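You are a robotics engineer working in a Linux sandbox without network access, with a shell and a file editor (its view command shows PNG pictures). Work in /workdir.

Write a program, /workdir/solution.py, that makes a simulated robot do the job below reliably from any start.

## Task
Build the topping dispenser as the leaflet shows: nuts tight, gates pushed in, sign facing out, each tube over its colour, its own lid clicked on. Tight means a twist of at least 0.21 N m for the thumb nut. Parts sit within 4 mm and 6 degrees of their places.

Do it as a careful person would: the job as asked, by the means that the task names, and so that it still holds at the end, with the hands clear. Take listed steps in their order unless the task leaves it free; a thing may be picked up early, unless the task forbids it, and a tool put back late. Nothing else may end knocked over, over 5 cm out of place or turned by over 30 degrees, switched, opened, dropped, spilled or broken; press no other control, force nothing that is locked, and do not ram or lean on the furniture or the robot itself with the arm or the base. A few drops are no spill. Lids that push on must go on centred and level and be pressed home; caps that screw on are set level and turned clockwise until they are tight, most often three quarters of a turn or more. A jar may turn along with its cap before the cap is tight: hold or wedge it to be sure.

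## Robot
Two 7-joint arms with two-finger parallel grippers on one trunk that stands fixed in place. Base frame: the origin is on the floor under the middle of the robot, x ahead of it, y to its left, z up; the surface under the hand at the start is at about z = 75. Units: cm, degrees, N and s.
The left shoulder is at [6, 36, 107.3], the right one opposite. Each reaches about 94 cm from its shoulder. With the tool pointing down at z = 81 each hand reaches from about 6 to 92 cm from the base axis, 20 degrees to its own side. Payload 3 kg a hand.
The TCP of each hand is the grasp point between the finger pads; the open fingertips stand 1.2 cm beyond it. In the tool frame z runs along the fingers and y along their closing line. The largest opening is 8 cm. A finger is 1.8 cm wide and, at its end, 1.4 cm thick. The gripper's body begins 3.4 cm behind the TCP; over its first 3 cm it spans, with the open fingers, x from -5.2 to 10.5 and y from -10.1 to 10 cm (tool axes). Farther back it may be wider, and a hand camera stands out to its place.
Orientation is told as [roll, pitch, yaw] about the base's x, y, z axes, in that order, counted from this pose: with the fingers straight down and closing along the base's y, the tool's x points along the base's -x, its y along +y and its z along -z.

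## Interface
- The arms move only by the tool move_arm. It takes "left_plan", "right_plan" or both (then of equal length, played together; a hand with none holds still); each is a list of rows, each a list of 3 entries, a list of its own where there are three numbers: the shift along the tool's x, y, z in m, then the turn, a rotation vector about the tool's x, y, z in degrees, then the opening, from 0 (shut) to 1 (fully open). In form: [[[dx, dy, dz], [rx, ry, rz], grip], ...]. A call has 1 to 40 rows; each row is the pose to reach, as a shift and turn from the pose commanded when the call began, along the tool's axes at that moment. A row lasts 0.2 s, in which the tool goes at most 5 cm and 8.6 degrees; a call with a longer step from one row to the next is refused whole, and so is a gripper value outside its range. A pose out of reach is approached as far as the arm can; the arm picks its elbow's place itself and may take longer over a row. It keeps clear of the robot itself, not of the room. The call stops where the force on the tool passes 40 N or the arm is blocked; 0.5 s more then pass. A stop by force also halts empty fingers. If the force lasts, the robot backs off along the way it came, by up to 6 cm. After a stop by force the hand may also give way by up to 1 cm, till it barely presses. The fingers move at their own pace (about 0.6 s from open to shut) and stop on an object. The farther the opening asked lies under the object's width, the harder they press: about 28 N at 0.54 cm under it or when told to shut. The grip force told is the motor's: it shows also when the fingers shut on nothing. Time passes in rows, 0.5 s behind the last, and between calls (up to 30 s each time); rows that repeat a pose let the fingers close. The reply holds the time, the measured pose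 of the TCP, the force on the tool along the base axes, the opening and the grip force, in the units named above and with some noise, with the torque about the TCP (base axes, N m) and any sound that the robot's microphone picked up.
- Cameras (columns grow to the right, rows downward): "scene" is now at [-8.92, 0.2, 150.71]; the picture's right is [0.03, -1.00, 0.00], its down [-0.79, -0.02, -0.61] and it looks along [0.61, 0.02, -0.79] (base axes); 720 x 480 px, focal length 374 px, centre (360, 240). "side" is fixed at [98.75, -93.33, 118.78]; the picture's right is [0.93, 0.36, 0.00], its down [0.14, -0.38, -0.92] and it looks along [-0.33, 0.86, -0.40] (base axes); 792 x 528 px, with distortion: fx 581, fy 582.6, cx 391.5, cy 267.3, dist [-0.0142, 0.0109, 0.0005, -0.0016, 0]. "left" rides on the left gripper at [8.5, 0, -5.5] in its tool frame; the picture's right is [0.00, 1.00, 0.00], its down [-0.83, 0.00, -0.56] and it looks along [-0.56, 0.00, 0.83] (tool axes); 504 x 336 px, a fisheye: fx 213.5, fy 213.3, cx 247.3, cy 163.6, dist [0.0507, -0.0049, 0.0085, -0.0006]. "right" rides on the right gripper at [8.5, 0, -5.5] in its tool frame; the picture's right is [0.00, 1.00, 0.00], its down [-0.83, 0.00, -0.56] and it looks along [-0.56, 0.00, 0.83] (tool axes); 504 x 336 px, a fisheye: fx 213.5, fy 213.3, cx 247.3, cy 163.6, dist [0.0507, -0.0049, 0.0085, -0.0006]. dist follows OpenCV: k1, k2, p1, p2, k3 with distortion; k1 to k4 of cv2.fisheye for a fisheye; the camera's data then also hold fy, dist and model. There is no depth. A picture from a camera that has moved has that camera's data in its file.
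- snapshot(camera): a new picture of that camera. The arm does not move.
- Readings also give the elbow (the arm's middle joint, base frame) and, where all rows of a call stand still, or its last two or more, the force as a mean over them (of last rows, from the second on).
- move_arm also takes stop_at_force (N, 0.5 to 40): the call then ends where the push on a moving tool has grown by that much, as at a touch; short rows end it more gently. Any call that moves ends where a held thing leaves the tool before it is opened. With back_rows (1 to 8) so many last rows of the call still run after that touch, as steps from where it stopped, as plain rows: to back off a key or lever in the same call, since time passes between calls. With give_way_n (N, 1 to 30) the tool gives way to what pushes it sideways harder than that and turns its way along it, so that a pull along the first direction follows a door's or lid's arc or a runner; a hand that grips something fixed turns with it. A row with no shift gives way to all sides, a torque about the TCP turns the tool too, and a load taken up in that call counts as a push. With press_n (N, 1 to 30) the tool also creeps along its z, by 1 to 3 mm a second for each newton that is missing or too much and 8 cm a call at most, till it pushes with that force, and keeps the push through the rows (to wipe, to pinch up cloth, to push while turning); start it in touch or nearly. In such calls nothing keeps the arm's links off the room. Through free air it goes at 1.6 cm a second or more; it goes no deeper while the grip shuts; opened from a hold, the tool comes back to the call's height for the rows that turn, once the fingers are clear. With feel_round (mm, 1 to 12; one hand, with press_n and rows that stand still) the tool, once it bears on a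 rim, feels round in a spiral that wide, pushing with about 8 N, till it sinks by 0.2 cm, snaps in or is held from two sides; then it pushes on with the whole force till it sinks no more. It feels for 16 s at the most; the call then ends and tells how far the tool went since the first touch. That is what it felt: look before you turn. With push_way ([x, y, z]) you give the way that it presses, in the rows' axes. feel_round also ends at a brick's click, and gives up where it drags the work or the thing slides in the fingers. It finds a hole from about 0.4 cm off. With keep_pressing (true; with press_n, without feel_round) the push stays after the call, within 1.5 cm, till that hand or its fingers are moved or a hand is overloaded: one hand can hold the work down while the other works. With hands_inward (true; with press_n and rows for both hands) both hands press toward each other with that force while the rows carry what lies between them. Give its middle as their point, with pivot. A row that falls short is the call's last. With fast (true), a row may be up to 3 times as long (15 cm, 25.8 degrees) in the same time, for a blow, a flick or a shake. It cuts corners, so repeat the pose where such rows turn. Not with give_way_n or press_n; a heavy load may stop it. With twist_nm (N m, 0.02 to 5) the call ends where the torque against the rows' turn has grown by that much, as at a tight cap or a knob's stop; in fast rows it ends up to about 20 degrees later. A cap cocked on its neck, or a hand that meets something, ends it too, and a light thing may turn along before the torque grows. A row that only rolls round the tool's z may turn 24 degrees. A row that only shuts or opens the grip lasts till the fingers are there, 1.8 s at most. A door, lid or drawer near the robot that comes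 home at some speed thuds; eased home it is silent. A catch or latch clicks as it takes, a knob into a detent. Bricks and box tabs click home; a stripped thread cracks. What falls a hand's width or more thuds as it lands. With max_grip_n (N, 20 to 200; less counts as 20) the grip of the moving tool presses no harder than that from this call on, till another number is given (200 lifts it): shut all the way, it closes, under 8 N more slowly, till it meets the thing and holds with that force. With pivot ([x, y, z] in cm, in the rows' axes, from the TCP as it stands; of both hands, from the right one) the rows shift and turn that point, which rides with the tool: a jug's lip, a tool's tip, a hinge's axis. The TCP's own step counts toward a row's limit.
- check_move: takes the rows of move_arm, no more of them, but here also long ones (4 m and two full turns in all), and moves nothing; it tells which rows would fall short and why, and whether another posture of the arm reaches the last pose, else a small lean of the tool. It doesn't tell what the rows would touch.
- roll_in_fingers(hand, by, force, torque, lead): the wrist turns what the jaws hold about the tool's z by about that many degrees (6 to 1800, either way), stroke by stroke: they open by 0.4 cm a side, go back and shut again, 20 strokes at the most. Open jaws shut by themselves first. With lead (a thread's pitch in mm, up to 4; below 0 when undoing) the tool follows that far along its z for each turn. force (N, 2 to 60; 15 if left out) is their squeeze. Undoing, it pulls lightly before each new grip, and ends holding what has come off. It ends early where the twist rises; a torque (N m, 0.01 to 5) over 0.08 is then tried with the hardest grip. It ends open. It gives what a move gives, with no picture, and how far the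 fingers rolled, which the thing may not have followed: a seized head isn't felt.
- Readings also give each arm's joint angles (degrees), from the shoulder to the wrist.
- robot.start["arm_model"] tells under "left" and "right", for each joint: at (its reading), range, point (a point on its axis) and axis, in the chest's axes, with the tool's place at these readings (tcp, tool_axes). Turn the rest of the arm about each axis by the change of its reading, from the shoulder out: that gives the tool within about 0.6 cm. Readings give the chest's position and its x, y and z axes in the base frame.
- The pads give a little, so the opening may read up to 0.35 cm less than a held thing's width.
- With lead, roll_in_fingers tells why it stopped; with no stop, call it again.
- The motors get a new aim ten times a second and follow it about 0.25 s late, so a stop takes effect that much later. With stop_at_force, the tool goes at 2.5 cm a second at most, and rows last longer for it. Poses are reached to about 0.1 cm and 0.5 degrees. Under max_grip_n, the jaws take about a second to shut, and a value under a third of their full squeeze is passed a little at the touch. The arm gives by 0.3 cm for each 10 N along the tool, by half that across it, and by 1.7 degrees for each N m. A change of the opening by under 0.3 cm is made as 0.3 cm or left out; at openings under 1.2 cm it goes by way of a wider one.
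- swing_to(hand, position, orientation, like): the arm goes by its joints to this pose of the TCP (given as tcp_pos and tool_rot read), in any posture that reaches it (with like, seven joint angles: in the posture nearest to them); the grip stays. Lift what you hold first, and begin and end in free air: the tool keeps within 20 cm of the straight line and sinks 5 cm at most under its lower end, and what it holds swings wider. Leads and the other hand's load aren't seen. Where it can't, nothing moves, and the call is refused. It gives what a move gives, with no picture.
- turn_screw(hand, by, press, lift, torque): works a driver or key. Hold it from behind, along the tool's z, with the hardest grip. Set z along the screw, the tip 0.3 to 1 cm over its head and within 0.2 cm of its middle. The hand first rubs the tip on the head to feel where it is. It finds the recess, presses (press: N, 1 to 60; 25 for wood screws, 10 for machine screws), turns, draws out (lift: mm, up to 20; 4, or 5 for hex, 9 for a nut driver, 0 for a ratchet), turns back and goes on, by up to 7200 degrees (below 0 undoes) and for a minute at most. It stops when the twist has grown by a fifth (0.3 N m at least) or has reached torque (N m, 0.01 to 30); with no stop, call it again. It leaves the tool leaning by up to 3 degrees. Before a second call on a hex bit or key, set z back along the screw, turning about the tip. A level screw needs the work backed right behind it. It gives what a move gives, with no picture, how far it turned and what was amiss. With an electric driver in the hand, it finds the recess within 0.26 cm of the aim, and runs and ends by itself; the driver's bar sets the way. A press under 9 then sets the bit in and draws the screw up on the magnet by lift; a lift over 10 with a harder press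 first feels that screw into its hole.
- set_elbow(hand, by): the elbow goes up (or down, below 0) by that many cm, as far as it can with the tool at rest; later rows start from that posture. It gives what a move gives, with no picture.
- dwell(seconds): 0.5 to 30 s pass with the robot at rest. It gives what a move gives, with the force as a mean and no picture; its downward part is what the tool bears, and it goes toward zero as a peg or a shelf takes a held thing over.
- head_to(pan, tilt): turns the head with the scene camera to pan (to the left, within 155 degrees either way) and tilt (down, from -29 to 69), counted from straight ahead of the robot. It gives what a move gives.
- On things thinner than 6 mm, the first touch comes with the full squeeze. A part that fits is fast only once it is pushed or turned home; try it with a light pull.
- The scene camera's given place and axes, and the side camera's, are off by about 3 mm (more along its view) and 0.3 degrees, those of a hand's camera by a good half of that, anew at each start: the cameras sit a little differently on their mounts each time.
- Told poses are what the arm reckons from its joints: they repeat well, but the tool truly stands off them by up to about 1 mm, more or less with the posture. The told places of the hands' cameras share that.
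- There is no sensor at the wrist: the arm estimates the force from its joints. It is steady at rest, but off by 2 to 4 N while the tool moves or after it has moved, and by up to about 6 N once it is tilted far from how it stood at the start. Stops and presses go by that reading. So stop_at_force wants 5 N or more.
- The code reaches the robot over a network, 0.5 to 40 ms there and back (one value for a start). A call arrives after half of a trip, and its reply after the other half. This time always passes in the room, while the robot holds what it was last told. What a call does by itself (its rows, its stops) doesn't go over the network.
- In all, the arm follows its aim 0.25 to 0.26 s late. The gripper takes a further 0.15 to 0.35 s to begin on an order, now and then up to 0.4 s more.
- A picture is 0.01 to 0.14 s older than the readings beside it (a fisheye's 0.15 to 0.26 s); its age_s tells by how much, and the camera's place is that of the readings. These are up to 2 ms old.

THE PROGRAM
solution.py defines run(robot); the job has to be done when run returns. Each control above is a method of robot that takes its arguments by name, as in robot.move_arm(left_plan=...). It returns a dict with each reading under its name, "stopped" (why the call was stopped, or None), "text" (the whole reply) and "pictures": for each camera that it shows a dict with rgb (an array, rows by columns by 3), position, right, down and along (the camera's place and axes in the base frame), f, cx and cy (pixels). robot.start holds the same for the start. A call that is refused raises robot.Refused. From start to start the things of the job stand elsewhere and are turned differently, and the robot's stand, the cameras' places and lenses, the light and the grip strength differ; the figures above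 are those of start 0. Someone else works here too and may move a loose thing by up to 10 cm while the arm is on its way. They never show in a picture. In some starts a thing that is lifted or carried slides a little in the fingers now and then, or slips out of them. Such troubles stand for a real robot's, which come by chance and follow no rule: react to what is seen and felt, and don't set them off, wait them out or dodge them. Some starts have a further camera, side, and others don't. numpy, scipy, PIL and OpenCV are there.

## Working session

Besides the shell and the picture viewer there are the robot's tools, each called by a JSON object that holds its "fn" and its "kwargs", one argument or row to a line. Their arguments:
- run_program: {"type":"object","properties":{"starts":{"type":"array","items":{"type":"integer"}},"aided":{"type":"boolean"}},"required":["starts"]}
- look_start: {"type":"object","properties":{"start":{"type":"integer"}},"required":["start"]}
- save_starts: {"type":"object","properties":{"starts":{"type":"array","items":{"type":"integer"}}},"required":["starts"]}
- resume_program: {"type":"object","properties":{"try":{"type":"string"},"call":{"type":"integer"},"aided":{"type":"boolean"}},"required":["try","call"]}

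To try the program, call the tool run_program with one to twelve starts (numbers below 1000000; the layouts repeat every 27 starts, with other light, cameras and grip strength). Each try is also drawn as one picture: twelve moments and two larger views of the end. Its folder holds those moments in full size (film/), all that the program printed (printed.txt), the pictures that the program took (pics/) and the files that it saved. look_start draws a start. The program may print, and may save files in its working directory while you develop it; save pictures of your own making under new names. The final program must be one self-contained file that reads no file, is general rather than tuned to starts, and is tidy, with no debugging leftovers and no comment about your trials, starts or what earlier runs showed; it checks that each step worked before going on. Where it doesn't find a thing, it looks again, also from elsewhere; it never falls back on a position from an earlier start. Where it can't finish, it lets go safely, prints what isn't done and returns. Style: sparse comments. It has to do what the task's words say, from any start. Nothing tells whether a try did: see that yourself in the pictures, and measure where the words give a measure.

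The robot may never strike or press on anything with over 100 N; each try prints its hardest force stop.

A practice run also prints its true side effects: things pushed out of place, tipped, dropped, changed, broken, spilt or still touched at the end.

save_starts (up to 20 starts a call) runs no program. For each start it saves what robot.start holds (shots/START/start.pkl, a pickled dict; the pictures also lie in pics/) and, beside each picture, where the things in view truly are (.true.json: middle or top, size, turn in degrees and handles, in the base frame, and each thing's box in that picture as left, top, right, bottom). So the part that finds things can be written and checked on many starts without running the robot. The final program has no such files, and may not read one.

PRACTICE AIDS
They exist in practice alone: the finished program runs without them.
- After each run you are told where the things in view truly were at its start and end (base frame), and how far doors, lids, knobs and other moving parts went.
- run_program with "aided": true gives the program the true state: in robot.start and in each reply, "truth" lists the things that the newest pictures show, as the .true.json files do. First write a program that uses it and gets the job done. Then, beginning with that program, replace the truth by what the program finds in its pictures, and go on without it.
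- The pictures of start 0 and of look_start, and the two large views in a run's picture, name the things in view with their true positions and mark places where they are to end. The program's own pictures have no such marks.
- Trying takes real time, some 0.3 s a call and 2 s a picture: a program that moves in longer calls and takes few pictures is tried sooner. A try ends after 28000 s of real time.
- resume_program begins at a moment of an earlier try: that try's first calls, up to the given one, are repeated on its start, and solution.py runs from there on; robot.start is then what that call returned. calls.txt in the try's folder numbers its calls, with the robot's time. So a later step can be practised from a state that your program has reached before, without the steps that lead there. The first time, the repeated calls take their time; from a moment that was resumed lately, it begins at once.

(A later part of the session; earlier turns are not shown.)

```bash
cd /workdir && cat src/10_geometry.py src/30_view.py src/50_arm.py
```

```text
"""Builds the topping dispenser in the leaflet's order. Lengths in cm, angles in degrees."""
import itertools
from dataclasses import dataclass, field
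from functools import cached_property, lru_cache

import cv2
import numpy as np
from scipy.spatial.transform import Rotation

TABLE_Z = 75.0
UP = np.array([0.0, 0.0, 1.0])


class Trouble(Exception):
    """A step did not work as planned."""


# ---------------------------------------------------------------- poses and solids

def shift(x=0.0, y=0.0, z=0.0):
    pose = np.eye(4)
    pose[:3, 3] = x, y, z
    return pose


def turn(x=0.0, y=0.0, z=0.0):
    pose = np.eye(4)
    pose[:3, :3] = cv2.Rodrigues(np.radians([x, y, z]))[0]
    return pose


def inverse(pose):
    result = np.eye(4)
    result[:3, :3] = pose[:3, :3].T
    result[:3, 3] = -pose[:3, 3] @ pose[:3, :3]
    return result


def apply(pose, points):
    return np.asarray(points) @ pose[:3, :3].T + pose[:3, 3]


def rotvec(rotation):
    return Rotation.from_matrix(rotation[:3, :3]).as_rotvec(degrees=True)


def nudged(pose, change):
    """Shifts a pose and turns it about its own origin, both in base axes."""
    result = turn(*change[3:]) @ pose
    result[:3, 3] = pose[:3, 3] + change[:3]
    return result


def difference(start, end):
    return np.r_[end[:3, 3] - start[:3, 3], rotvec(end @ inverse(start))]


def apart(start, end):
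    change = difference(start, end)
    return np.linalg.norm(change[:3]), np.linalg.norm(change[3:])


def between(start, end, step, turn_step):
    distance, angle = apart(start, end)
    count = max(1, int(np.ceil(max(distance / step, angle / turn_step))))
    change = difference(start, end)
    return [nudged(start, change * k / count) for k in range(1, count + 1)]


def yaw_of(pose):
    return np.degrees(np.arctan2(pose[1, 0], pose[0, 0]))


def tilt_of(pose):
    return np.degrees(np.arccos(np.clip(pose[2, 2], -1, 1)))


def wrapped(angle, period=360):
    return (angle + period / 2) % period - period / 2


def spread(low, high, step):
    return np.linspace(low, high, int(np.ceil((high - low) / step - 0.013)) + 1)


def midpoints(low, high, step):
    marks = spread(low, high, step)
    return (marks[1:] + marks[:-1]) / 2


def segment(start, end, step):
    start, end = np.asarray(start, float), np.asarray(end, float)
    length = np.linalg.norm(end - start)
    points = start + midpoints(0, length, step)[:, None] * (end - start) / length
    return np.hstack([points, np.tile((end - start) / length, (len(points), 1))])


def circle(x, y, z, radius, step):
    angle = midpoints(0, 2 * np.pi, min(step / radius, 0.5))
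    cos, sin = np.cos(angle), np.sin(angle)
    return np.column_stack([x + radius * cos, y + radius * sin, z + 0 * cos, -sin, cos, 0 * cos])


class Box:
    def __init__(self, x, y, z, colour=None, drawn=True):
        self.low, self.high = np.sort(np.array([x, y, z], float)).T
        self.colour, self.drawn = colour, drawn

    def distance(self, points):
        excess = np.maximum(self.low - points, points - self.high)
        worst = np.maximum(np.maximum(excess[..., 0], excess[..., 1]), excess[..., 2])
        outside = np.maximum(excess, 0)
        return np.sqrt(np.einsum("...i,...i", outside, outside)) + np.minimum(worst, 0)

    def hides(self, points, eye):
        way = eye - points + 1e-9
        first, second = (self.low + 0.02 - points) / way, (self.high - 0.02 - points) / way
        enter, leave = np.minimum(first, second).max(1), np.maximum(first, second).min(1)
        return np.maximum(enter, 0) < np.minimum(leave, 1)

    def edges(self, step):
        corners = [np.where(bits, self.high, self.low) for bits in itertools.product((0, 1), repeat=3)]
        return [segment(a, b, step) for a, b in itertools.combinations(corners, 2) if (a != b).sum() == 1]

    def flanks(self, eye, step):
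        return []

    def skin(self, step):
        marks = [spread(low, high, step) for low, high in zip(self.low, self.high)]
        grid = np.stack(np.meshgrid(*marks), -1).reshape(-1, 3)
        return grid[self.distance(grid) > -1e-6]


class Round:
    """An upright cylinder or cone, with an optional bore."""

    def __init__(self, z, radius, colour=None, bore=0.0, at=(0, 0), drawn=True):
        self.z, self.radii = z, np.broadcast_to(radius, 2)
        self.bore, self.at = bore, np.array(at, float)
        self.colour, self.drawn = colour, drawn

    def distance(self, points):
        radial = np.hypot(points[..., 0] - self.at[0], points[..., 1] - self.at[1])
        side = radial - np.interp(points[..., 2], self.z, self.radii)
        if self.bore:
            side = np.maximum(side, self.bore - radial)
        end = np.maximum(self.z[0] - points[..., 2], points[..., 2] - self.z[1])
        return np.hypot(np.maximum(side, 0), np.maximum(end, 0)) + np.minimum(np.maximum(side, end), 0)

    def hides(self, points, eye):
        way = eye - points + 1e-9
        start, flat = points[:, :2] - self.at, way[:, :2]
        a, b, c = (flat ** 2).sum(1), (start * flat).sum(1), (start ** 2).sum(1)
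        root = np.sqrt(np.maximum(b * b - a * (c - (self.radii.min() - 0.02) ** 2), 0))
        ends = (np.array([[self.z[0] + 0.02], [self.z[1] - 0.02]]) - points[:, 2]) / way[:, 2]
        enter = np.maximum(np.maximum((-b - root) / a, ends.min(0)), 0)
        leave = np.minimum(np.minimum((-b + root) / a, ends.max(0)), 1)
        widest = np.maximum(c + enter * (2 * b + enter * a), c + leave * (2 * b + leave * a))
        return (enter < leave) & (widest > (self.bore + 0.02) ** 2)

    def edges(self, step):
        rims = [circle(*self.at, z, radius, step) for z, radius in zip(self.z, self.radii)]
        return rims + [circle(*self.at, z, self.bore, step) for z in self.z if self.bore]

    def flanks(self, eye, step):
        offset = eye[:2] - self.at
        slope = (self.radii[1] - self.radii[0]) / (self.z[1] - self.z[0])
        cosine = (self.radii[0] + slope * (eye[2] - self.z[0])) / (np.hypot(*offset) + 1e-9)
        if abs(cosine) > 0.9:
            return []
        angles = np.arctan2(offset[1], offset[0]) + np.arccos(cosine) * np.array([-1, 1])
        return [segment(*[np.r_[self.at + radius * side, z] for z, radius in zip(self.z, self.radii)], step)
                for side in np.column_stack([np.cos(angles), np.sin(angles)])]

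    def skin(self, step):
        rings = [(z, np.interp(z, self.z, self.radii)) for z in spread(*self.z, step)]
        rings += [(z, r) for z, radius in zip(self.z, self.radii)
                  for r in spread(max(self.bore, 0.1), radius, step)[:-1]]
        return np.vstack([circle(*self.at, z, radius, step)[:, :3] for z, radius in rings])


class Shape:
    """A union of solids. Its edges are rows of a point and a direction."""

    def __init__(self, solids, lines=(), step=0.3):
        self.solids, self.lines, self.step = solids, list(lines), step

    def distance(self, points):
        return np.min([solid.distance(points) for solid in self.solids], axis=0)

    def hides(self, points, eye):
        return np.any([solid.hides(points, eye) for solid in self.solids], axis=0)

    @cached_property
    def creases(self):
        edges = np.vstack([edge for solid in self.solids if solid.drawn for edge in solid.edges(self.step)])
        first = np.cross(edges[:, 3:], np.where(np.abs(edges[:, 5:]) > 0.9, [1, 0, 0], UP))
        second = np.cross(edges[:, 3:], first)
        filled = sum(self.distance(edges[:, :3] + a * first + b * second) < 0
                     for a in (-0.04, 0.04) for b in (-0.02, 0.02))
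        return np.vstack([edges[filled % 2 == 1]] + self.lines)

    def all_edges(self, eye):
        flanks = [edge for solid in self.solids if solid.drawn for edge in solid.flanks(eye, self.step)]
        return np.vstack([self.creases] + flanks)

    def outline(self, eye):
        edges = self.all_edges(eye)
        return edges[~self.hides(edges[:, :3], eye)]

    @cached_property
    def skin(self):
        points = np.vstack([solid.skin(max(0.6, self.step)) for solid in self.solids])
        return points[self.distance(points) > -0.05]

    @cached_property
    def centre(self):
        return (self.skin.min(0) + self.skin.max(0)) / 2

    @cached_property
    def radius(self):
        return np.linalg.norm(self.skin - self.centre, axis=1).max()


# ---------------------------------------------------------------- pictures and edge fitting

class View:
    """A picture from a hand's fisheye camera."""

    def __init__(self, picture, correction):
        self.told = np.eye(4)
        self.told[:3] = np.column_stack([picture[key] for key in ("right", "down", "along", "position")])
        self.pose = self.told @ correction
        self.focal = np.array([picture["f"], picture["fy"]], np.float32)
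        self.middle = np.array([picture["cx"], picture["cy"]], np.float32)
        self.lens = np.array([*picture["dist"][::-1], 1], np.float32)
        self.rgb = cv2.GaussianBlur(np.asarray(picture["rgb"], np.float32), (0, 0), 0.6)

    @property
    def eye(self):
        return self.pose[:3, 3]

    def pixels(self, local):
        off_axis = np.hypot(local[..., 0], local[..., 1]) + 1e-6
        angle = np.minimum(np.arctan2(off_axis, local[..., 2]), 1.6)
        scale = angle * np.polyval(self.lens, angle * angle) / off_axis
        return local[..., :2] * scale[..., None] * self.focal + self.middle

    def project(self, points):
        return self.pixels(apply(inverse(self.pose), points))

    def covers(self, pixels, border=3):
        height, width = self.rgb.shape[:2]
        offset = (pixels - self.middle) / self.focal
        return ((pixels[..., 0] > border) & (pixels[..., 0] < width - 1 - border) & (pixels[..., 1] > border)
                & (pixels[..., 1] < height - 1 - border)
                & (np.hypot(offset[..., 0], offset[..., 1]) < 1.15 - border / self.focal[0]))


class Matches:
    """The image edges that lie near the visible edges of a shape."""

    def __init__(self, view, shape, pose, reach, blockers=(), edges=None):
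        edges = shape.outline(apply(inverse(pose), view.eye)) if edges is None else edges
        points = apply(pose, edges[:, :3])
        pixels = view.project(points)
        along = view.project(apply(pose, edges[:, :3] + 0.02 * edges[:, 3:6])) - pixels
        length = np.linalg.norm(along, axis=1) + 1e-9
        keep = view.covers(pixels, reach + 2)
        keep &= length > 0.3 * 0.02 * view.focal[0] / np.linalg.norm(points - view.eye, axis=1)
        for blocker, place in blockers:
            keep &= ~blocker.hides(apply(inverse(place), points), apply(inverse(place), view.eye))
        self.view, self.edges, self.pixels = view, edges[keep], pixels[keep]
        along = along[keep] / length[keep, None]
        self.normals = along[:, ::-1] * [1, -1]
        self.weight = np.minimum(1, length[keep] / 0.02 * shape.step / 4)
        self.offsets = self.strengths = np.zeros((0, 1))
        if keep.any():
            self._scan(along, reach)

    def _scan(self, along, reach):
        steps = np.arange(-reach - 1, reach + 1.01, 0.5)
        grid = self.pixels[:, None] + steps[:, None] * self.normals[:, None]
        profile = np.mean([cv2.remap(self.view.rgb, (grid + side * along[:, None]).astype(np.float32), None,
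                                     cv2.INTER_CUBIC) for side in (-1.2, 0, 1.2)], axis=0)
        slope = np.sqrt(((profile[:, 2:] - profile[:, :-2]) ** 2).mean(2))
        left, mid, right = slope[:, :-2], slope[:, 1:-1], slope[:, 2:]
        peak = (mid > left) & (mid >= right)
        self.offsets = steps[2:-2] + np.where(peak, 0.25 * (left - right) / (left - 2 * mid + right - 1e-9), 0)
        self.strengths = np.where(peak, mid / (1.5 + 0.015 * profile[:, 2:-2].mean(2)), 0)

    def across(self, pixels):
        return ((pixels - self.pixels) * self.normals).sum(1)

    def pull(self, moved, width):
        """For each edge point, the offset of its likeliest image edge and the trust in that."""
        if not len(moved):
            return moved, moved
        nearness = np.exp(-0.5 * ((self.offsets - moved[:, None]) / width) ** 2)
        best = np.arange(len(moved)), (nearness * self.strengths).argmax(1)
        power = self.strengths[best] ** 2
        rival = (self.strengths * (np.abs(self.offsets - self.offsets[best][:, None]) < 3.5)).max(1)
        return self.offsets[best], self.weight * nearness[best] * power / (power + 1 + 0.1 * rival ** 2)


def settle(matches, moved, sigma, prior, widths):
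    """Robust least squares for the change that puts model edges on image edges.

    moved(change) gives the edge points' movements across their edges, one array for each Matches.
    """
    free = np.flatnonzero(sigma)
    base = np.concatenate(moved(np.zeros(len(sigma))))
    jacobian = np.column_stack([(np.concatenate(moved(1e-3 * np.eye(len(sigma))[k])) - base) / 1e-3 for k in free])
    cuts = np.cumsum([len(match.pixels) for match in matches])[:-1]
    stiffness = np.diag(1 / sigma[free] ** 2)
    change = np.zeros(len(sigma))
    for width in np.repeat(widths, 3):
        pulls = [match.pull(part, width)
                 for match, part in zip(matches, np.split(base + jacobian @ change[free], cuts))]
        offset, trust = map(np.concatenate, zip(*pulls))
        normal = jacobian.T @ (jacobian * trust[:, None]) + stiffness
        change[free] = np.linalg.solve(normal, jacobian.T @ (trust * (offset - base)) + stiffness @ prior[free])
    return change


def agreement(matches, width=1.0):
    trust = sum(match.pull(np.zeros(len(match.pixels)), width)[1].sum() for match in matches)
    return trust / (sum(match.weight.sum() for match in matches) + 3)


def fit(shape, guess, views, sigma, blockers=(), reach=6, start=None):
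    """Refines a pose by its edges. Returns it, with the share of the edges that were found."""
    pose = guess if start is None else start
    for span, widths in ((reach, [reach / 2, reach / 3]), (5, [2, 1.4, 1]), (4, [1, 0.7])):
        matches = [Matches(view, shape, pose, span, [*blockers, *view.hands]) for view in views]

        def moved(change):
            return [match.across(match.view.project(apply(nudged(pose, change), match.edges[:, :3])))
                    for match in matches]

        pose = nudged(pose, settle(matches, moved, np.array(sigma, float), difference(pose, guess), widths))
    return pose, agreement([Matches(view, shape, pose, 4, [*blockers, *view.hands]) for view in views])


# ---------------------------------------------------------------- arms

FINGERS_DOWN = np.diag([-1.0, 1.0, -1.0, 1.0])


def pointing_down(position, yaw=0.0, pitch=0.0, roll=0.0):
    return shift(*position) @ turn(z=yaw) @ turn(y=pitch) @ turn(x=roll) @ FINGERS_DOWN


class Hand:
    """One arm: its readings, what it was last told, and its kinematics."""

    def __init__(self, rig, name):
        self.rig, self.name = rig, name
        model = rig.reply["arm_model"][name]
        chest = shift(*rig.reply["chest position"])
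        self.zero, self.limits = np.radians(model["at"]), np.radians(model["range"])
        self.points, self.axes = apply(chest, model["point"]), np.array(model["axis"])
        self.twists = np.zeros((7, 4, 4))
        for twist, axis, point in zip(self.twists, self.axes, self.points):
            twist[:3] = np.column_stack([np.cross(np.eye(3), axis), np.cross(point, axis)])
        self.zero_pose = self.aim = self.pose
        self.side = np.sign(self.points[0, 1])
        self.opening = 8.0
        self.correction = np.eye(4)
        self.load = self.hold = None

    def reading(self, key):
        return np.array(self.rig.reply[f"{self.name}_{key}"], float)

    @property
    def pose(self):
        roll, pitch, yaw = self.reading("tool_rot")
        return pointing_down(self.reading("tcp_pos"), yaw, pitch, roll)

    @property
    def joints(self):
        return np.radians(self.reading("joint angles"))


class Rig:
    def __init__(self, robot):
        self.robot, self.reply = robot, dict(robot.start)
        self.hands = [Hand(self, "left"), Hand(self, "right")]

    def play(self, paths, **options):
        length = max(map(len, paths.values()))
        for first in range(0, length, 40):
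            plans = {}
            for hand, path in paths.items():
                poses = [path[min(k, len(path) - 1)] for k in range(first, min(length, first + 40))]
                steps = [inverse(hand.aim) @ pose for pose in poses]
                plans[f"{hand.name}_plan"] = [[(step[:3, 3] / 100).tolist(), rotvec(step).tolist(), hand.opening / 8]
                                              for step in steps]
                hand.aim = poses[-1]
            self.reply.update(self.robot.move_arm(**plans, **options))
```

```bash
cd /workdir && cat dev/base0.py dev/cam.py dev/mont.py dev/survey.py && cat dev/m1.py && sed -n 1,200p dev/measure.py && ls runs/008_start0 runs/008_start0/pics
```

```text
import numpy as np, cv2, pickle, time
from scipy.spatial.transform import Rotation as Rot
R0=np.diag([-1.,1,-1])
def rpy(r,p,y): return Rot.from_euler('xyz',[r,p,y],degrees=True).as_matrix()@R0
CAMP=np.array([8.5,0,-5.5]); a=np.radians(34.2)
CAMR=np.array([[0,1,0],[-np.cos(a),0,-np.sin(a)],[-np.sin(a),0,np.cos(a)]]).T
class B:
    def __init__(s,robot):
        s.r=robot; s.last=robot.start; s.g={h:min(1,robot.start[h+'_finger_gap']/8) if robot.start[h+'_grasp_force']<3 else 0 for h in('left','right')}; s.n=0
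    def pose(s,h): return np.array(s.last[h+'_tcp_pos']),rpy(*s.last[h+'_tool_rot'])
    def show(s,h,tag=''):
        l=s.last; print(tag,'t',l['clock'],l[h+'_tcp_pos'],l[h+'_tool_rot'],'F',l[h+'_contact_force'],'T',l[h+'_ft_torque'],'gap',l[h+'_finger_gap'],l[h+'_grasp_force'],'stop',l['stopped'],'pics',list(l.get('pictures',{})))
    def go(s,h,p=None,R=None,g=None,step=4.,hold=0,**kw):
        while True:
            p0,Ra=s.pose(h); p1=p0 if p is None else np.array(p,float); R1=Ra if R is None else R
            if g is not None: s.g[h]=g
            d=Ra.T@(p1-p0); w=Rot.from_matrix(Ra.T@R1).as_rotvec(degrees=True)
            n=max(1,int(np.ceil(max(np.linalg.norm(d)/step,np.linalg.norm(w)/8))))
            rows=[[(d*k/n/100).tolist(),(w*k/n).tolist(),s.g[h]] for k in range(1,min(n,40)+1)]
            rows=(rows+[rows[-1]]*hold)[:40]
            s.last=s.r.move_arm(**{h+'_plan':rows},**kw)
            if n<=40 or s.last['stopped']: break
        s.show(h); return s.last
    def camto(s,h,c,R,**kw): return s.go(h,np.array(c)-R@CAMP,R,**kw)
    def snap(s,c):
        r=s.r.snapshot(camera=c); return r['pictures'][c]
    def look(s,h,t,dist,yaw,view=30,pitch=0,step=4):
        R=Rot.from_euler('z',yaw,degrees=True).as_matrix()@rpy(0,-pitch,0)
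        v=np.radians(view); d=R@np.array([-np.sin(v),0,np.cos(v)])
        s.camto(h,np.array(t)-d*dist,R,hold=2,step=step); return s.snap(h)
    def up(s,h,z=98): p,R=s.pose(h); s.go(h,[p[0],p[1],z])
def Rz(a): return Rot.from_euler('z',a,degrees=True).as_matrix()
def both(b,pl,Rl,pr,Rr,gl=None,gr=None,step=4.,hold=2,**kw):
    dd=[]
    for h,p,R,g in(('left',pl,Rl,gl),('right',pr,Rr,gr)):
        p0,Ra=b.pose(h); p=p0 if p is None else np.array(p); R=Ra if R is None else R
        if g is not None:b.g[h]=g
        dd.append((Ra.T@(p-p0),Rot.from_matrix(Ra.T@R).as_rotvec(degrees=True),b.g[h]))
    n=max(1,max(int(np.ceil(max(np.linalg.norm(d)/step,np.linalg.norm(w)/8))) for d,w,g in dd))
    rows=[[[(d*min(k,n)/n/100).tolist(),(w*min(k,n)/n).tolist(),g] for k in range(1,n+1+hold)] for d,w,g in dd]
    b.last=b.r.move_arm(left_plan=rows[0],right_plan=rows[1],**kw); b.show('left','L'); b.show('right','R'); extra(b.last)
def extra(r):
    t=[l for l in r['text'].split('\n') if not l.startswith(('left_','right_','chest','head','clock','left joints','right joints'))]
    if t: print('   >>',t)
import numpy as np, cv2, json
def load(f):
    f=f.replace('.png','').replace('.json','')
    p=json.load(open(f+'.json'))
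    for k in('position','right','down','along'): p[k]=np.array(p[k])
    p['rgb']=cv2.imread(f+'.png')[...,::-1].copy(); return p
def proj(p,P):
    P=np.asarray(P,float)-p['position']; x,y,z=P@p['right'],P@p['down'],P@p['along']
    fy=p.get('fy',p['f'])
    if p.get('model')=='fisheye':
        r=np.hypot(x,y)+1e-12; t=np.arctan2(r,z); k=p['dist']; td=t*(1+k[0]*t**2+k[1]*t**4+k[2]*t**6+k[3]*t**8)
        return np.stack([p['f']*td*x/r+p['cx'],fy*td*y/r+p['cy']],-1)
    x=x/z;y=y/z
    if p.get('model')=='radial':
        k1,k2,p1,p2,k3=p['dist']; r2=x*x+y*y; m=1+k1*r2+k2*r2**2+k3*r2**3
        x,y=x*m+2*p1*x*y+p2*(r2+2*x*x),y*m+p1*(r2+2*y*y)+2*p2*x*y
    return np.stack([p['f']*x+p['cx'],fy*y+p['cy']],-1)
def ray(p,uv):
    uv=np.asarray(uv,float); x=(uv[...,0]-p['cx'])/p['f']; y=(uv[...,1]-p['cy'])/p.get('fy',p['f'])
    if p.get('model')=='fisheye':
        td=np.hypot(x,y)+1e-12; t=td.copy(); k=p['dist']
        for _ in range(20): t=t-(t*(1+k[0]*t**2+k[1]*t**4+k[2]*t**6+k[3]*t**8)-td)/(1+3*k[0]*t**2+5*k[1]*t**4+7*k[2]*t**6+9*k[3]*t**8)
        d=np.stack([np.sin(t)*x/td,np.sin(t)*y/td,np.cos(t)],-1)
    else:
        d=np.stack([x,y,np.ones_like(x)],-1); d/=np.linalg.norm(d,axis=-1,keepdims=True)
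    return d@np.array([p['right'],p['down'],p['along']])
def onz(p,uv,z):
    d=ray(p,uv); return p['position']+d*((z-p['position'][2])/d[...,2])[...,None]
def plane(p,o,ex,ey,w,h,s):
    a,b=np.meshgrid(np.arange(-w/2,w/2,1/s),np.arange(h/2,-h/2,-1/s))
    uv=proj(p,np.array(o)+a[...,None]*np.array(ex)+b[...,None]*np.array(ey)).astype('f4')
    return cv2.remap(p['rgb'][...,::-1].copy(),uv[...,0],uv[...,1],cv2.INTER_CUBIC)
from scipy.spatial.transform import Rotation as Rot
def Rz(a): return Rot.from_euler('z',a,degrees=True).as_matrix()
def gridview(p,org,yaw,axis,at,a0,a1,b0,b1,s,gain=1.0,tick=1,R=None):
    """rectified view on a plane of a part frame; axis = the plane's normal"""
    R=Rz(yaw) if R is None else R; i,j={'z':(0,1),'y':(0,2),'x':(1,2)}[axis]; k=3-i-j
    o=np.array(org)+R[:,k]*at+R[:,i]*(a0+a1)/2+R[:,j]*(b0+b1)/2
    im=plane(p,o,R[:,i],R[:,j],a1-a0,b1-b0,s); im=np.clip(im*float(gain),0,255).astype('u1')
    for a in np.arange(np.ceil(a0/tick)*tick,a1,tick):
        for b in np.arange(np.ceil(b0/tick)*tick,b1,tick):
            cv2.circle(im,(int(round((a-a0)*s)),int(round((b1-b)*s))),1,(0,255,255),-1)
        cv2.putText(im,'%g'%a,(int((a-a0)*s)-4,10),0,0.35,(0,255,255))
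    for b in np.arange(np.ceil(b0/tick)*tick,b1,tick): cv2.putText(im,'%g'%b,(0,int((b1-b)*s)+3),0,0.35,(0,255,255))
    return im
import sys, cv2, numpy as np
def mont(files, out, cols=2, scale=1.0, crop=None, label=True):
    ims=[]
    for f in files:
        im=cv2.imread(f) if isinstance(f,str) else f
        if crop: im=im[crop[1]:crop[3],crop[0]:crop[2]]
        im=cv2.resize(im,None,fx=scale,fy=scale,interpolation=cv2.INTER_CUBIC if scale>1 else cv2.INTER_AREA)
        if label and isinstance(f,str): cv2.putText(im,f[-32:],(3,12),0,0.4,(0,255,255),1)
        ims.append(im)
    h=max(i.shape[0] for i in ims); w=max(i.shape[1] for i in ims)
    rows=(len(ims)+cols-1)//cols
    M=np.zeros((rows*h,cols*w,3),np.uint8)
    for k,i in enumerate(ims): M[k//cols*h:k//cols*h+i.shape[0],k%cols*w:k%cols*w+i.shape[1]]=i
    cv2.imwrite(out,M)
if __name__=='__main__':
    import argparse
    a=argparse.ArgumentParser(); a.add_argument('out'); a.add_argument('files',nargs='+'); a.add_argument('-c',type=int,default=2); a.add_argument('-s',type=float,default=1); a.add_argument('--crop',type=lambda s:[int(x) for x in s.split(',')])
    a=a.parse_args(); mont(a.files,a.out,a.c,a.s,a.crop)
import json,glob,pickle,sys
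for s in range(0,29):
    th=[]
    for f in sorted(glob.glob(f'shots/{s}/pics/*.true.json')):
        for t in json.load(open(f))['things']:
            if not any(u['name']==t['name'] and u.get('centre')==t.get('centre') for u in th): th.append(t)
    d=pickle.load(open(f'shots/{s}/start.pkl','rb'))
    print('---',s,list(d['pictures']),d['left_tcp_pos'],d['right_tcp_pos'],d['chest position'],d['head pan, tilt'],len(th))
    th.sort(key=lambda t:t['name'])
    ab={'dispenser stand':'ST','crumb tray':'TR','dispenser bridge':'BR','topping sign':'SG','topping cup':'c','valve body':'v','slide gate':'g'}
    print(' '.join(f"{ab.get(t['name'],t['name'][:3])}({t['centre'][0]:.0f},{t['centre'][1]:.0f},{t['centre'][2]:.1f}|{t['yaw']:.0f}{'' if t['tilt']==0 else ' T%d'%t['tilt']})" for t in th))
exec(open('dev/measure.py').read())
import glob
views=[V(f) for f in sorted(glob.glob('runs/005_start17/pics/*t.png')) if 0<int(f.split('/')[-1][:3])<135]
F=[.3,.3,.02,0,0,1.5]; C=[.3,.3,.02,0,0,0]; W=[1,1,.02,0,0,0]
nut=dict(H=1.3,R=1.45,B=.4); lid=dict(H=1.3,R=2.8)
objs=[[stand,DIM[stand],P(61.7,-4.7,-95.3),F],[valve,DIM[valve],P(34.5,-7.5,102),F],[valve,DIM[valve],P(59,-42.2,-58),F],[gate,DIM[gate],P(49.5,-10.3,-171),F],[cup,DIM[cup],P(45.5,1.1),C],[cup,DIM[cup],P(49.8,16.7),C],
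[tube,DIM[tube],P(51.9,-26.9),C],[bridge,DIM[bridge],P(76.5,-1.7,-85.3),F],[tray,DIM[tray],P(42.8,35.3,69),F],[holder,DIM[holder],P(58.3,28.9,-117),F],[disc,nut,P(50.9,-36.8),W],[disc,lid,P(75.7,46),W],[rack,DIM[rack],P(71.3,-34.4,-90),[1,1,.02,0,0,2]]]
ms=bundle(objs,views,fixed=('stand.SH',))
g=lambda n:[v for v in views if n in v.name][0]
mont([draw(g('013_'),ms,2),draw(g('060_'),ms,2),draw(g('084_'),ms,2),draw(g('096_'),ms,2)],'view/a.png',2)
import sys; sys.path.insert(0,'dev')
from cam import load
from mont import mont
exec(open('src/10_geometry.py').read()); exec(open('src/30_view.py').read())
a=np.radians(34.2); MOUNT=np.eye(4); MOUNT[:3,:3]=np.array([[0,1,0],[-np.cos(a),0,-np.sin(a)],[-np.sin(a),0,np.cos(a)]]).T; MOUNT[:3,3]=[8.5,0,-5.5]
def handshape(g):
    s=[Box((-2.6,2.6),(-10.3,10.3),(-10,-3.2))]
    for k in(-1,1): s+=[Box((-1.1,1.1),(k*(g/2-.15),k*(g/2+1.6)),(-1,1.4)),Box((-1.3,1.3),(k*g/2,k*(g/2+2.6)),(-3.4,-0.3))]
    return Shape(s)
def V(f,gap=8,corr=np.eye(4)):
    v=View(load(f),corr); v.hands=[(handshape(gap),v.told@inverse(MOUNT))]; v.cam=f.split('/pics/')[0]+f.split('_')[-1][:4]; v.name=f; return v
def pm(a): return (-a,a)
def stand(d):
    s=[Box(pm(d['L']),pm(d['W']),(0,d['T']))]
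    for k in(-1,1):
        s+=[Round((d['T'],d['PH']),d['PR'],at=(k*d['PX'],d['PY'])),Round((d['PH'],d['SH']),d['SR'],at=(k*d['PX'],d['PY'])),
            Box(pm(d['GL']),(d['PY']+k*d['GY'],d['PY']+k*(d['GY']+d['GT'])),(d['T'],d['GH'])),
            Box((k*d['GX'],k*(d['GX']+d['GT'])),(d['PY']-d['GW'],d['PY']+d['GW']),(d['T'],d['GH'])),
            Box((k*d['C1'],k*d['C2']),(d['CY']-d['CO'],d['CY']+d['CO']),(d['T'],d['CH']))]
        s+=[Box((k*d['C0'],k*d['C1']),(d['CY']+j*d['CI'],d['CY']+j*d['CO']),(d['T'],d['CH'])) for j in(-1,1)]
    return Shape(s,step=.2)
def valve(d):
    return Shape([Round((0,d['Z0']),d['SR']),Box(pm(d['X']),pm(d['Y']),(d['Z0'],d['Z1'])),Box(pm(d['X']),pm(d['Y']),(d['Z2'],d['Z3'])),Round((d['Z3'],d['H']),d['R'],bore=d['B'])]+[Box((k*d['SX'],k*d['X']),pm(d['Y']),(d['Z1'],d['Z2'])) for k in(-1,1)],step=.2)
def gate(d): return Shape([Box(pm(d['X']),(d['HY'],d['Y']),(0,d['T'])),Box(pm(d['HX']),(-d['Y'],d['HY']),(0,d['H']))],step=.2)
def cup(d): return Shape([Round((0,d['F']),d['R']),Round((d['F'],d['H']),d['R'],bore=d['B'])],step=.2)
def tube(d): return Shape([Round((0,d['Z0']),d['N']),Round((d['Z0'],d['Z1']),(d['N'],d['R'])),Round((d['Z1'],d['H']),d['R'])],step=.2)
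def disc(d): return Shape([Round((0,d['H']),d['R'],bore=d.get('B',0))],step=.2)
def bridge(d): return Shape([Box(pm(d['L']),pm(d['W']),(0,d['T']))]+[Box((i*d['P']+k*d['R0'],i*d['P']+k*d['R1']),pm(d['RW']),(d['T'],1.6)) for i in(-1,0,1) for k in(-1,1)],[circle(i*d['P'],0,d['T'],d['HR'],.2) for i in(-1,0,1)]+[circle(i*d['PX'],0,d['T'],d['SR'],.2) for i in(-1,1)],step=.2)
def tray(d): return Shape([Box(pm(d['L']),pm(d['W']),(0,d['F']))]+[Box(pm(d['L']),(k*(d['W']-d['T']),k*d['W']),(d['F'],d['H'])) for k in(-1,1)]+[Box((k*(d['L']-d['T']),k*d['L']),pm(d['W']),(d['F'],d['H'])) for k in(-1,1)]+[Round((d['F'],d['RH']),d['RO'],bore=d['RI'],at=(i*d['P'],0)) for i in(-1,0,1)],step=.3)
def rack(d): return Shape([Box(pm(d['L']),pm(d['W']),(0,d['H']))],[circle(i*d['P'],d[a],d['H'],d[b],.3) for i in(-1,0,1) for a,b in(('Y1','R1'),('Y2','R2'))],step=.3)
def holder(d): return Shape([Box(pm(d['L']),pm(d['W']),(0,d['T'])),Box(pm(d['SL']),pm(d['ST']),(d['T'],d['SH']))]+[Box(pm(d['L']),(k*d['I'],k*d['O']),(d['T'],d['H'])) for k in(-1,1)],step=.25)
DIM={stand:dict(L=15.8,W=6.1,T=1.2,PH=9.4,PR=.9,PX=14,PY=.6,SH=11.8,SR=.4,GL=6,GY=3.9,GT=.4,GH=1.6,GX=11.7,GW=2.5,C0=7.7,C1=9.1,C2=9.4,CY=-5,CO=.65,CI=.25,CH=2.4),
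valve:dict(Z0=2.2,SR=1,X=2.4,Y=2.5,Z1=2.65,Z2=3.5,Z3=4,H=5.5,R=2.05,B=1.6,SX=1.55),gate:dict(X=1.4,Y=3.2,HY=-1.85,T=.7,HX=1.3,H=2.6),cup:dict(F=.3,R=2.45,H=3.2,B=2.15),
tube:dict(Z0=1.9,N=1.5,Z1=3.2,R=2.5,H=9.2),bridge:dict(L=15.7,W=2.8,T=1.2,P=7.6,R0=2.5,R1=2.8,RW=2.1,HR=1.15,PX=14,SR=.5),tray:dict(L=11.6,W=3.8,F=.3,T=.2,H=1.7,RH=.7,RO=2.85,RI=2.6,P=7.6),
rack:dict(L=12,W=7.5,H=3,P=8.4,Y1=4,R1=1.65,Y2=-4,R2=1.2),holder:dict(L=6,W=2.2,T=.6,SL=9,ST=.2,SH=3.2,I=.27,O=.7,H=1.6)}
def bundle(objs,views,rounds=6,fixed=(),camsig=(.15,.15,.2,.2,.2,.2),maxd=30,vs=.03):
    """objs: [fn,dims,pose,sigma6]"""
    cams=sorted({v.cam for v in views}); x=[];sig=[];idx={}
    def add(k,v,s): idx[k]=slice(len(x),len(x)+len(v)); x.extend(v); sig.extend(s)
    for c in cams: add(c,[0]*6,camsig)
    for v in views: add(v.name,[0]*3,[vs]*3)
    for i,o in enumerate(objs):
        add(i,[0]*6,o[3])
        if id(o[1]) not in idx: add(id(o[1]),list(o[1].values()),[0 if (o[0].__name__+'.'+k) in fixed else .15 for k in o[1]])
    x=np.array(x,float);x0=x.copy();sig=np.array(sig,float)
    @lru_cache(400)
    def shp(i,vals): return objs[i][0](dict(zip(objs[i][1],vals)))
    def state(x,i): return shp(i,tuple(x[idx[id(objs[i][1])]])),nudged(objs[i][2],x[idx[i]])
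    def cam(x,v): return shift(*x[idx[v.name]])@v.told@nudged(np.eye(4),x[idx[v.cam]])
    for r in range(rounds):
        ms=[]
        for v in views:
            v.pose=cam(x,v)
            for i in range(len(objs)):
                s,p=state(x,i); eye=apply(inverse(p),v.eye)
                if np.linalg.norm(eye)>maxd: continue
                e=s.all_edges(eye); e=np.c_[e,np.arange(len(e))]; e=e[~s.hides(e[:,:3],eye)]
                m=Matches(v,s,p,8 if r<2 else 4,v.hands+[state(x,j) for j in range(len(objs)) if j!=i],e); m.i=i; m.eye=eye
                if len(m.pixels)>5: ms.append(m)
        def moved(c):
            out=[]
            for m in ms:
                if not(c[idx[m.i]].any() or c[idx[id(objs[m.i][1])]].any() or c[idx[m.view.cam]].any() or c[idx[m.view.name]].any()): out.append(np.zeros(len(m.pixels))); continue
                s,p=state(x+c,m.i); P=s.all_edges(m.eye); k=m.edges[:,6].astype(int); P=P[np.minimum(k,len(P)-1),:3]
                bad=np.abs(P-m.edges[:,:3]).max(1)>.01; P[bad]=m.edges[bad,:3]
                out.append(m.across(m.view.pixels(apply(inverse(cam(x+c,m.view))@p,P))))
            return out
        sg=sig.copy()
        if r<2:
            for o in objs: sg[idx[id(o[1])]]=0
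        x=x+settle(ms,moved,sg,x0-x,[4,2.5] if r<2 else [1.5,1] if r<4 else [.8])
    for c in cams: print(c,x[idx[c]].round(3))
    print('view shifts rms',np.std([x[idx[v.name]] for v in views],0).round(3))
    for i,o in enumerate(objs):
        s,p=state(x,i); print(o[0].__name__,p[:3,3].round(2),round(yaw_of(p),1),'q %.2f'%agreement([m for m in ms if m.i==i]),' '.join(f'{k}={v:.2f}' for k,v in zip(o[1],x[idx[id(o[1])]])))
    return ms
def draw(v,ms,s=3,box=None):
    im=cv2.resize(np.clip(255*(v.rgb[...,::-1]/255)**.75,0,255).astype('u1'),None,fx=s,fy=s,interpolation=cv2.INTER_CUBIC)
    for m in ms:
        if m.view is v:
            t=m.pull(np.zeros(len(m.pixels)),1)[1]/m.weight
            for p,w in zip(m.pixels,t): cv2.circle(im,tuple(np.round((p+.5)*s-.5).astype(int).tolist()),1,(0,255,0) if w>.4 else (0,0,255),-1)
    return im if box is None else im[box[1]*s:box[3]*s,box[0]*s:box[2]*s]
def P(x,y,yaw=0,z=75): return shift(x,y,z)@turn(z=yaw)
runs/008_start0:
calls.txt
film
film.png
log.txt
pics
printed.txt
solution.py

runs/008_start0/pics:
000_left.json
000_left.png
000_right.json
000_right.png
000_scene.json
000_scene.png
000_side.json
000_side.png
003_left.json
003_left.png
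004_right.json
004_right.png
007_left.json
007_left.png
008_right.json
008_right.png
010_left.json
010_left.png
011_right.json
011_right.png
013_left.json
013_left.png
014_right.json
014_right.png
017_left.json
017_left.png
018_right.json
018_right.png
020_left.json
020_left.png
021_right.json
021_right.png
```

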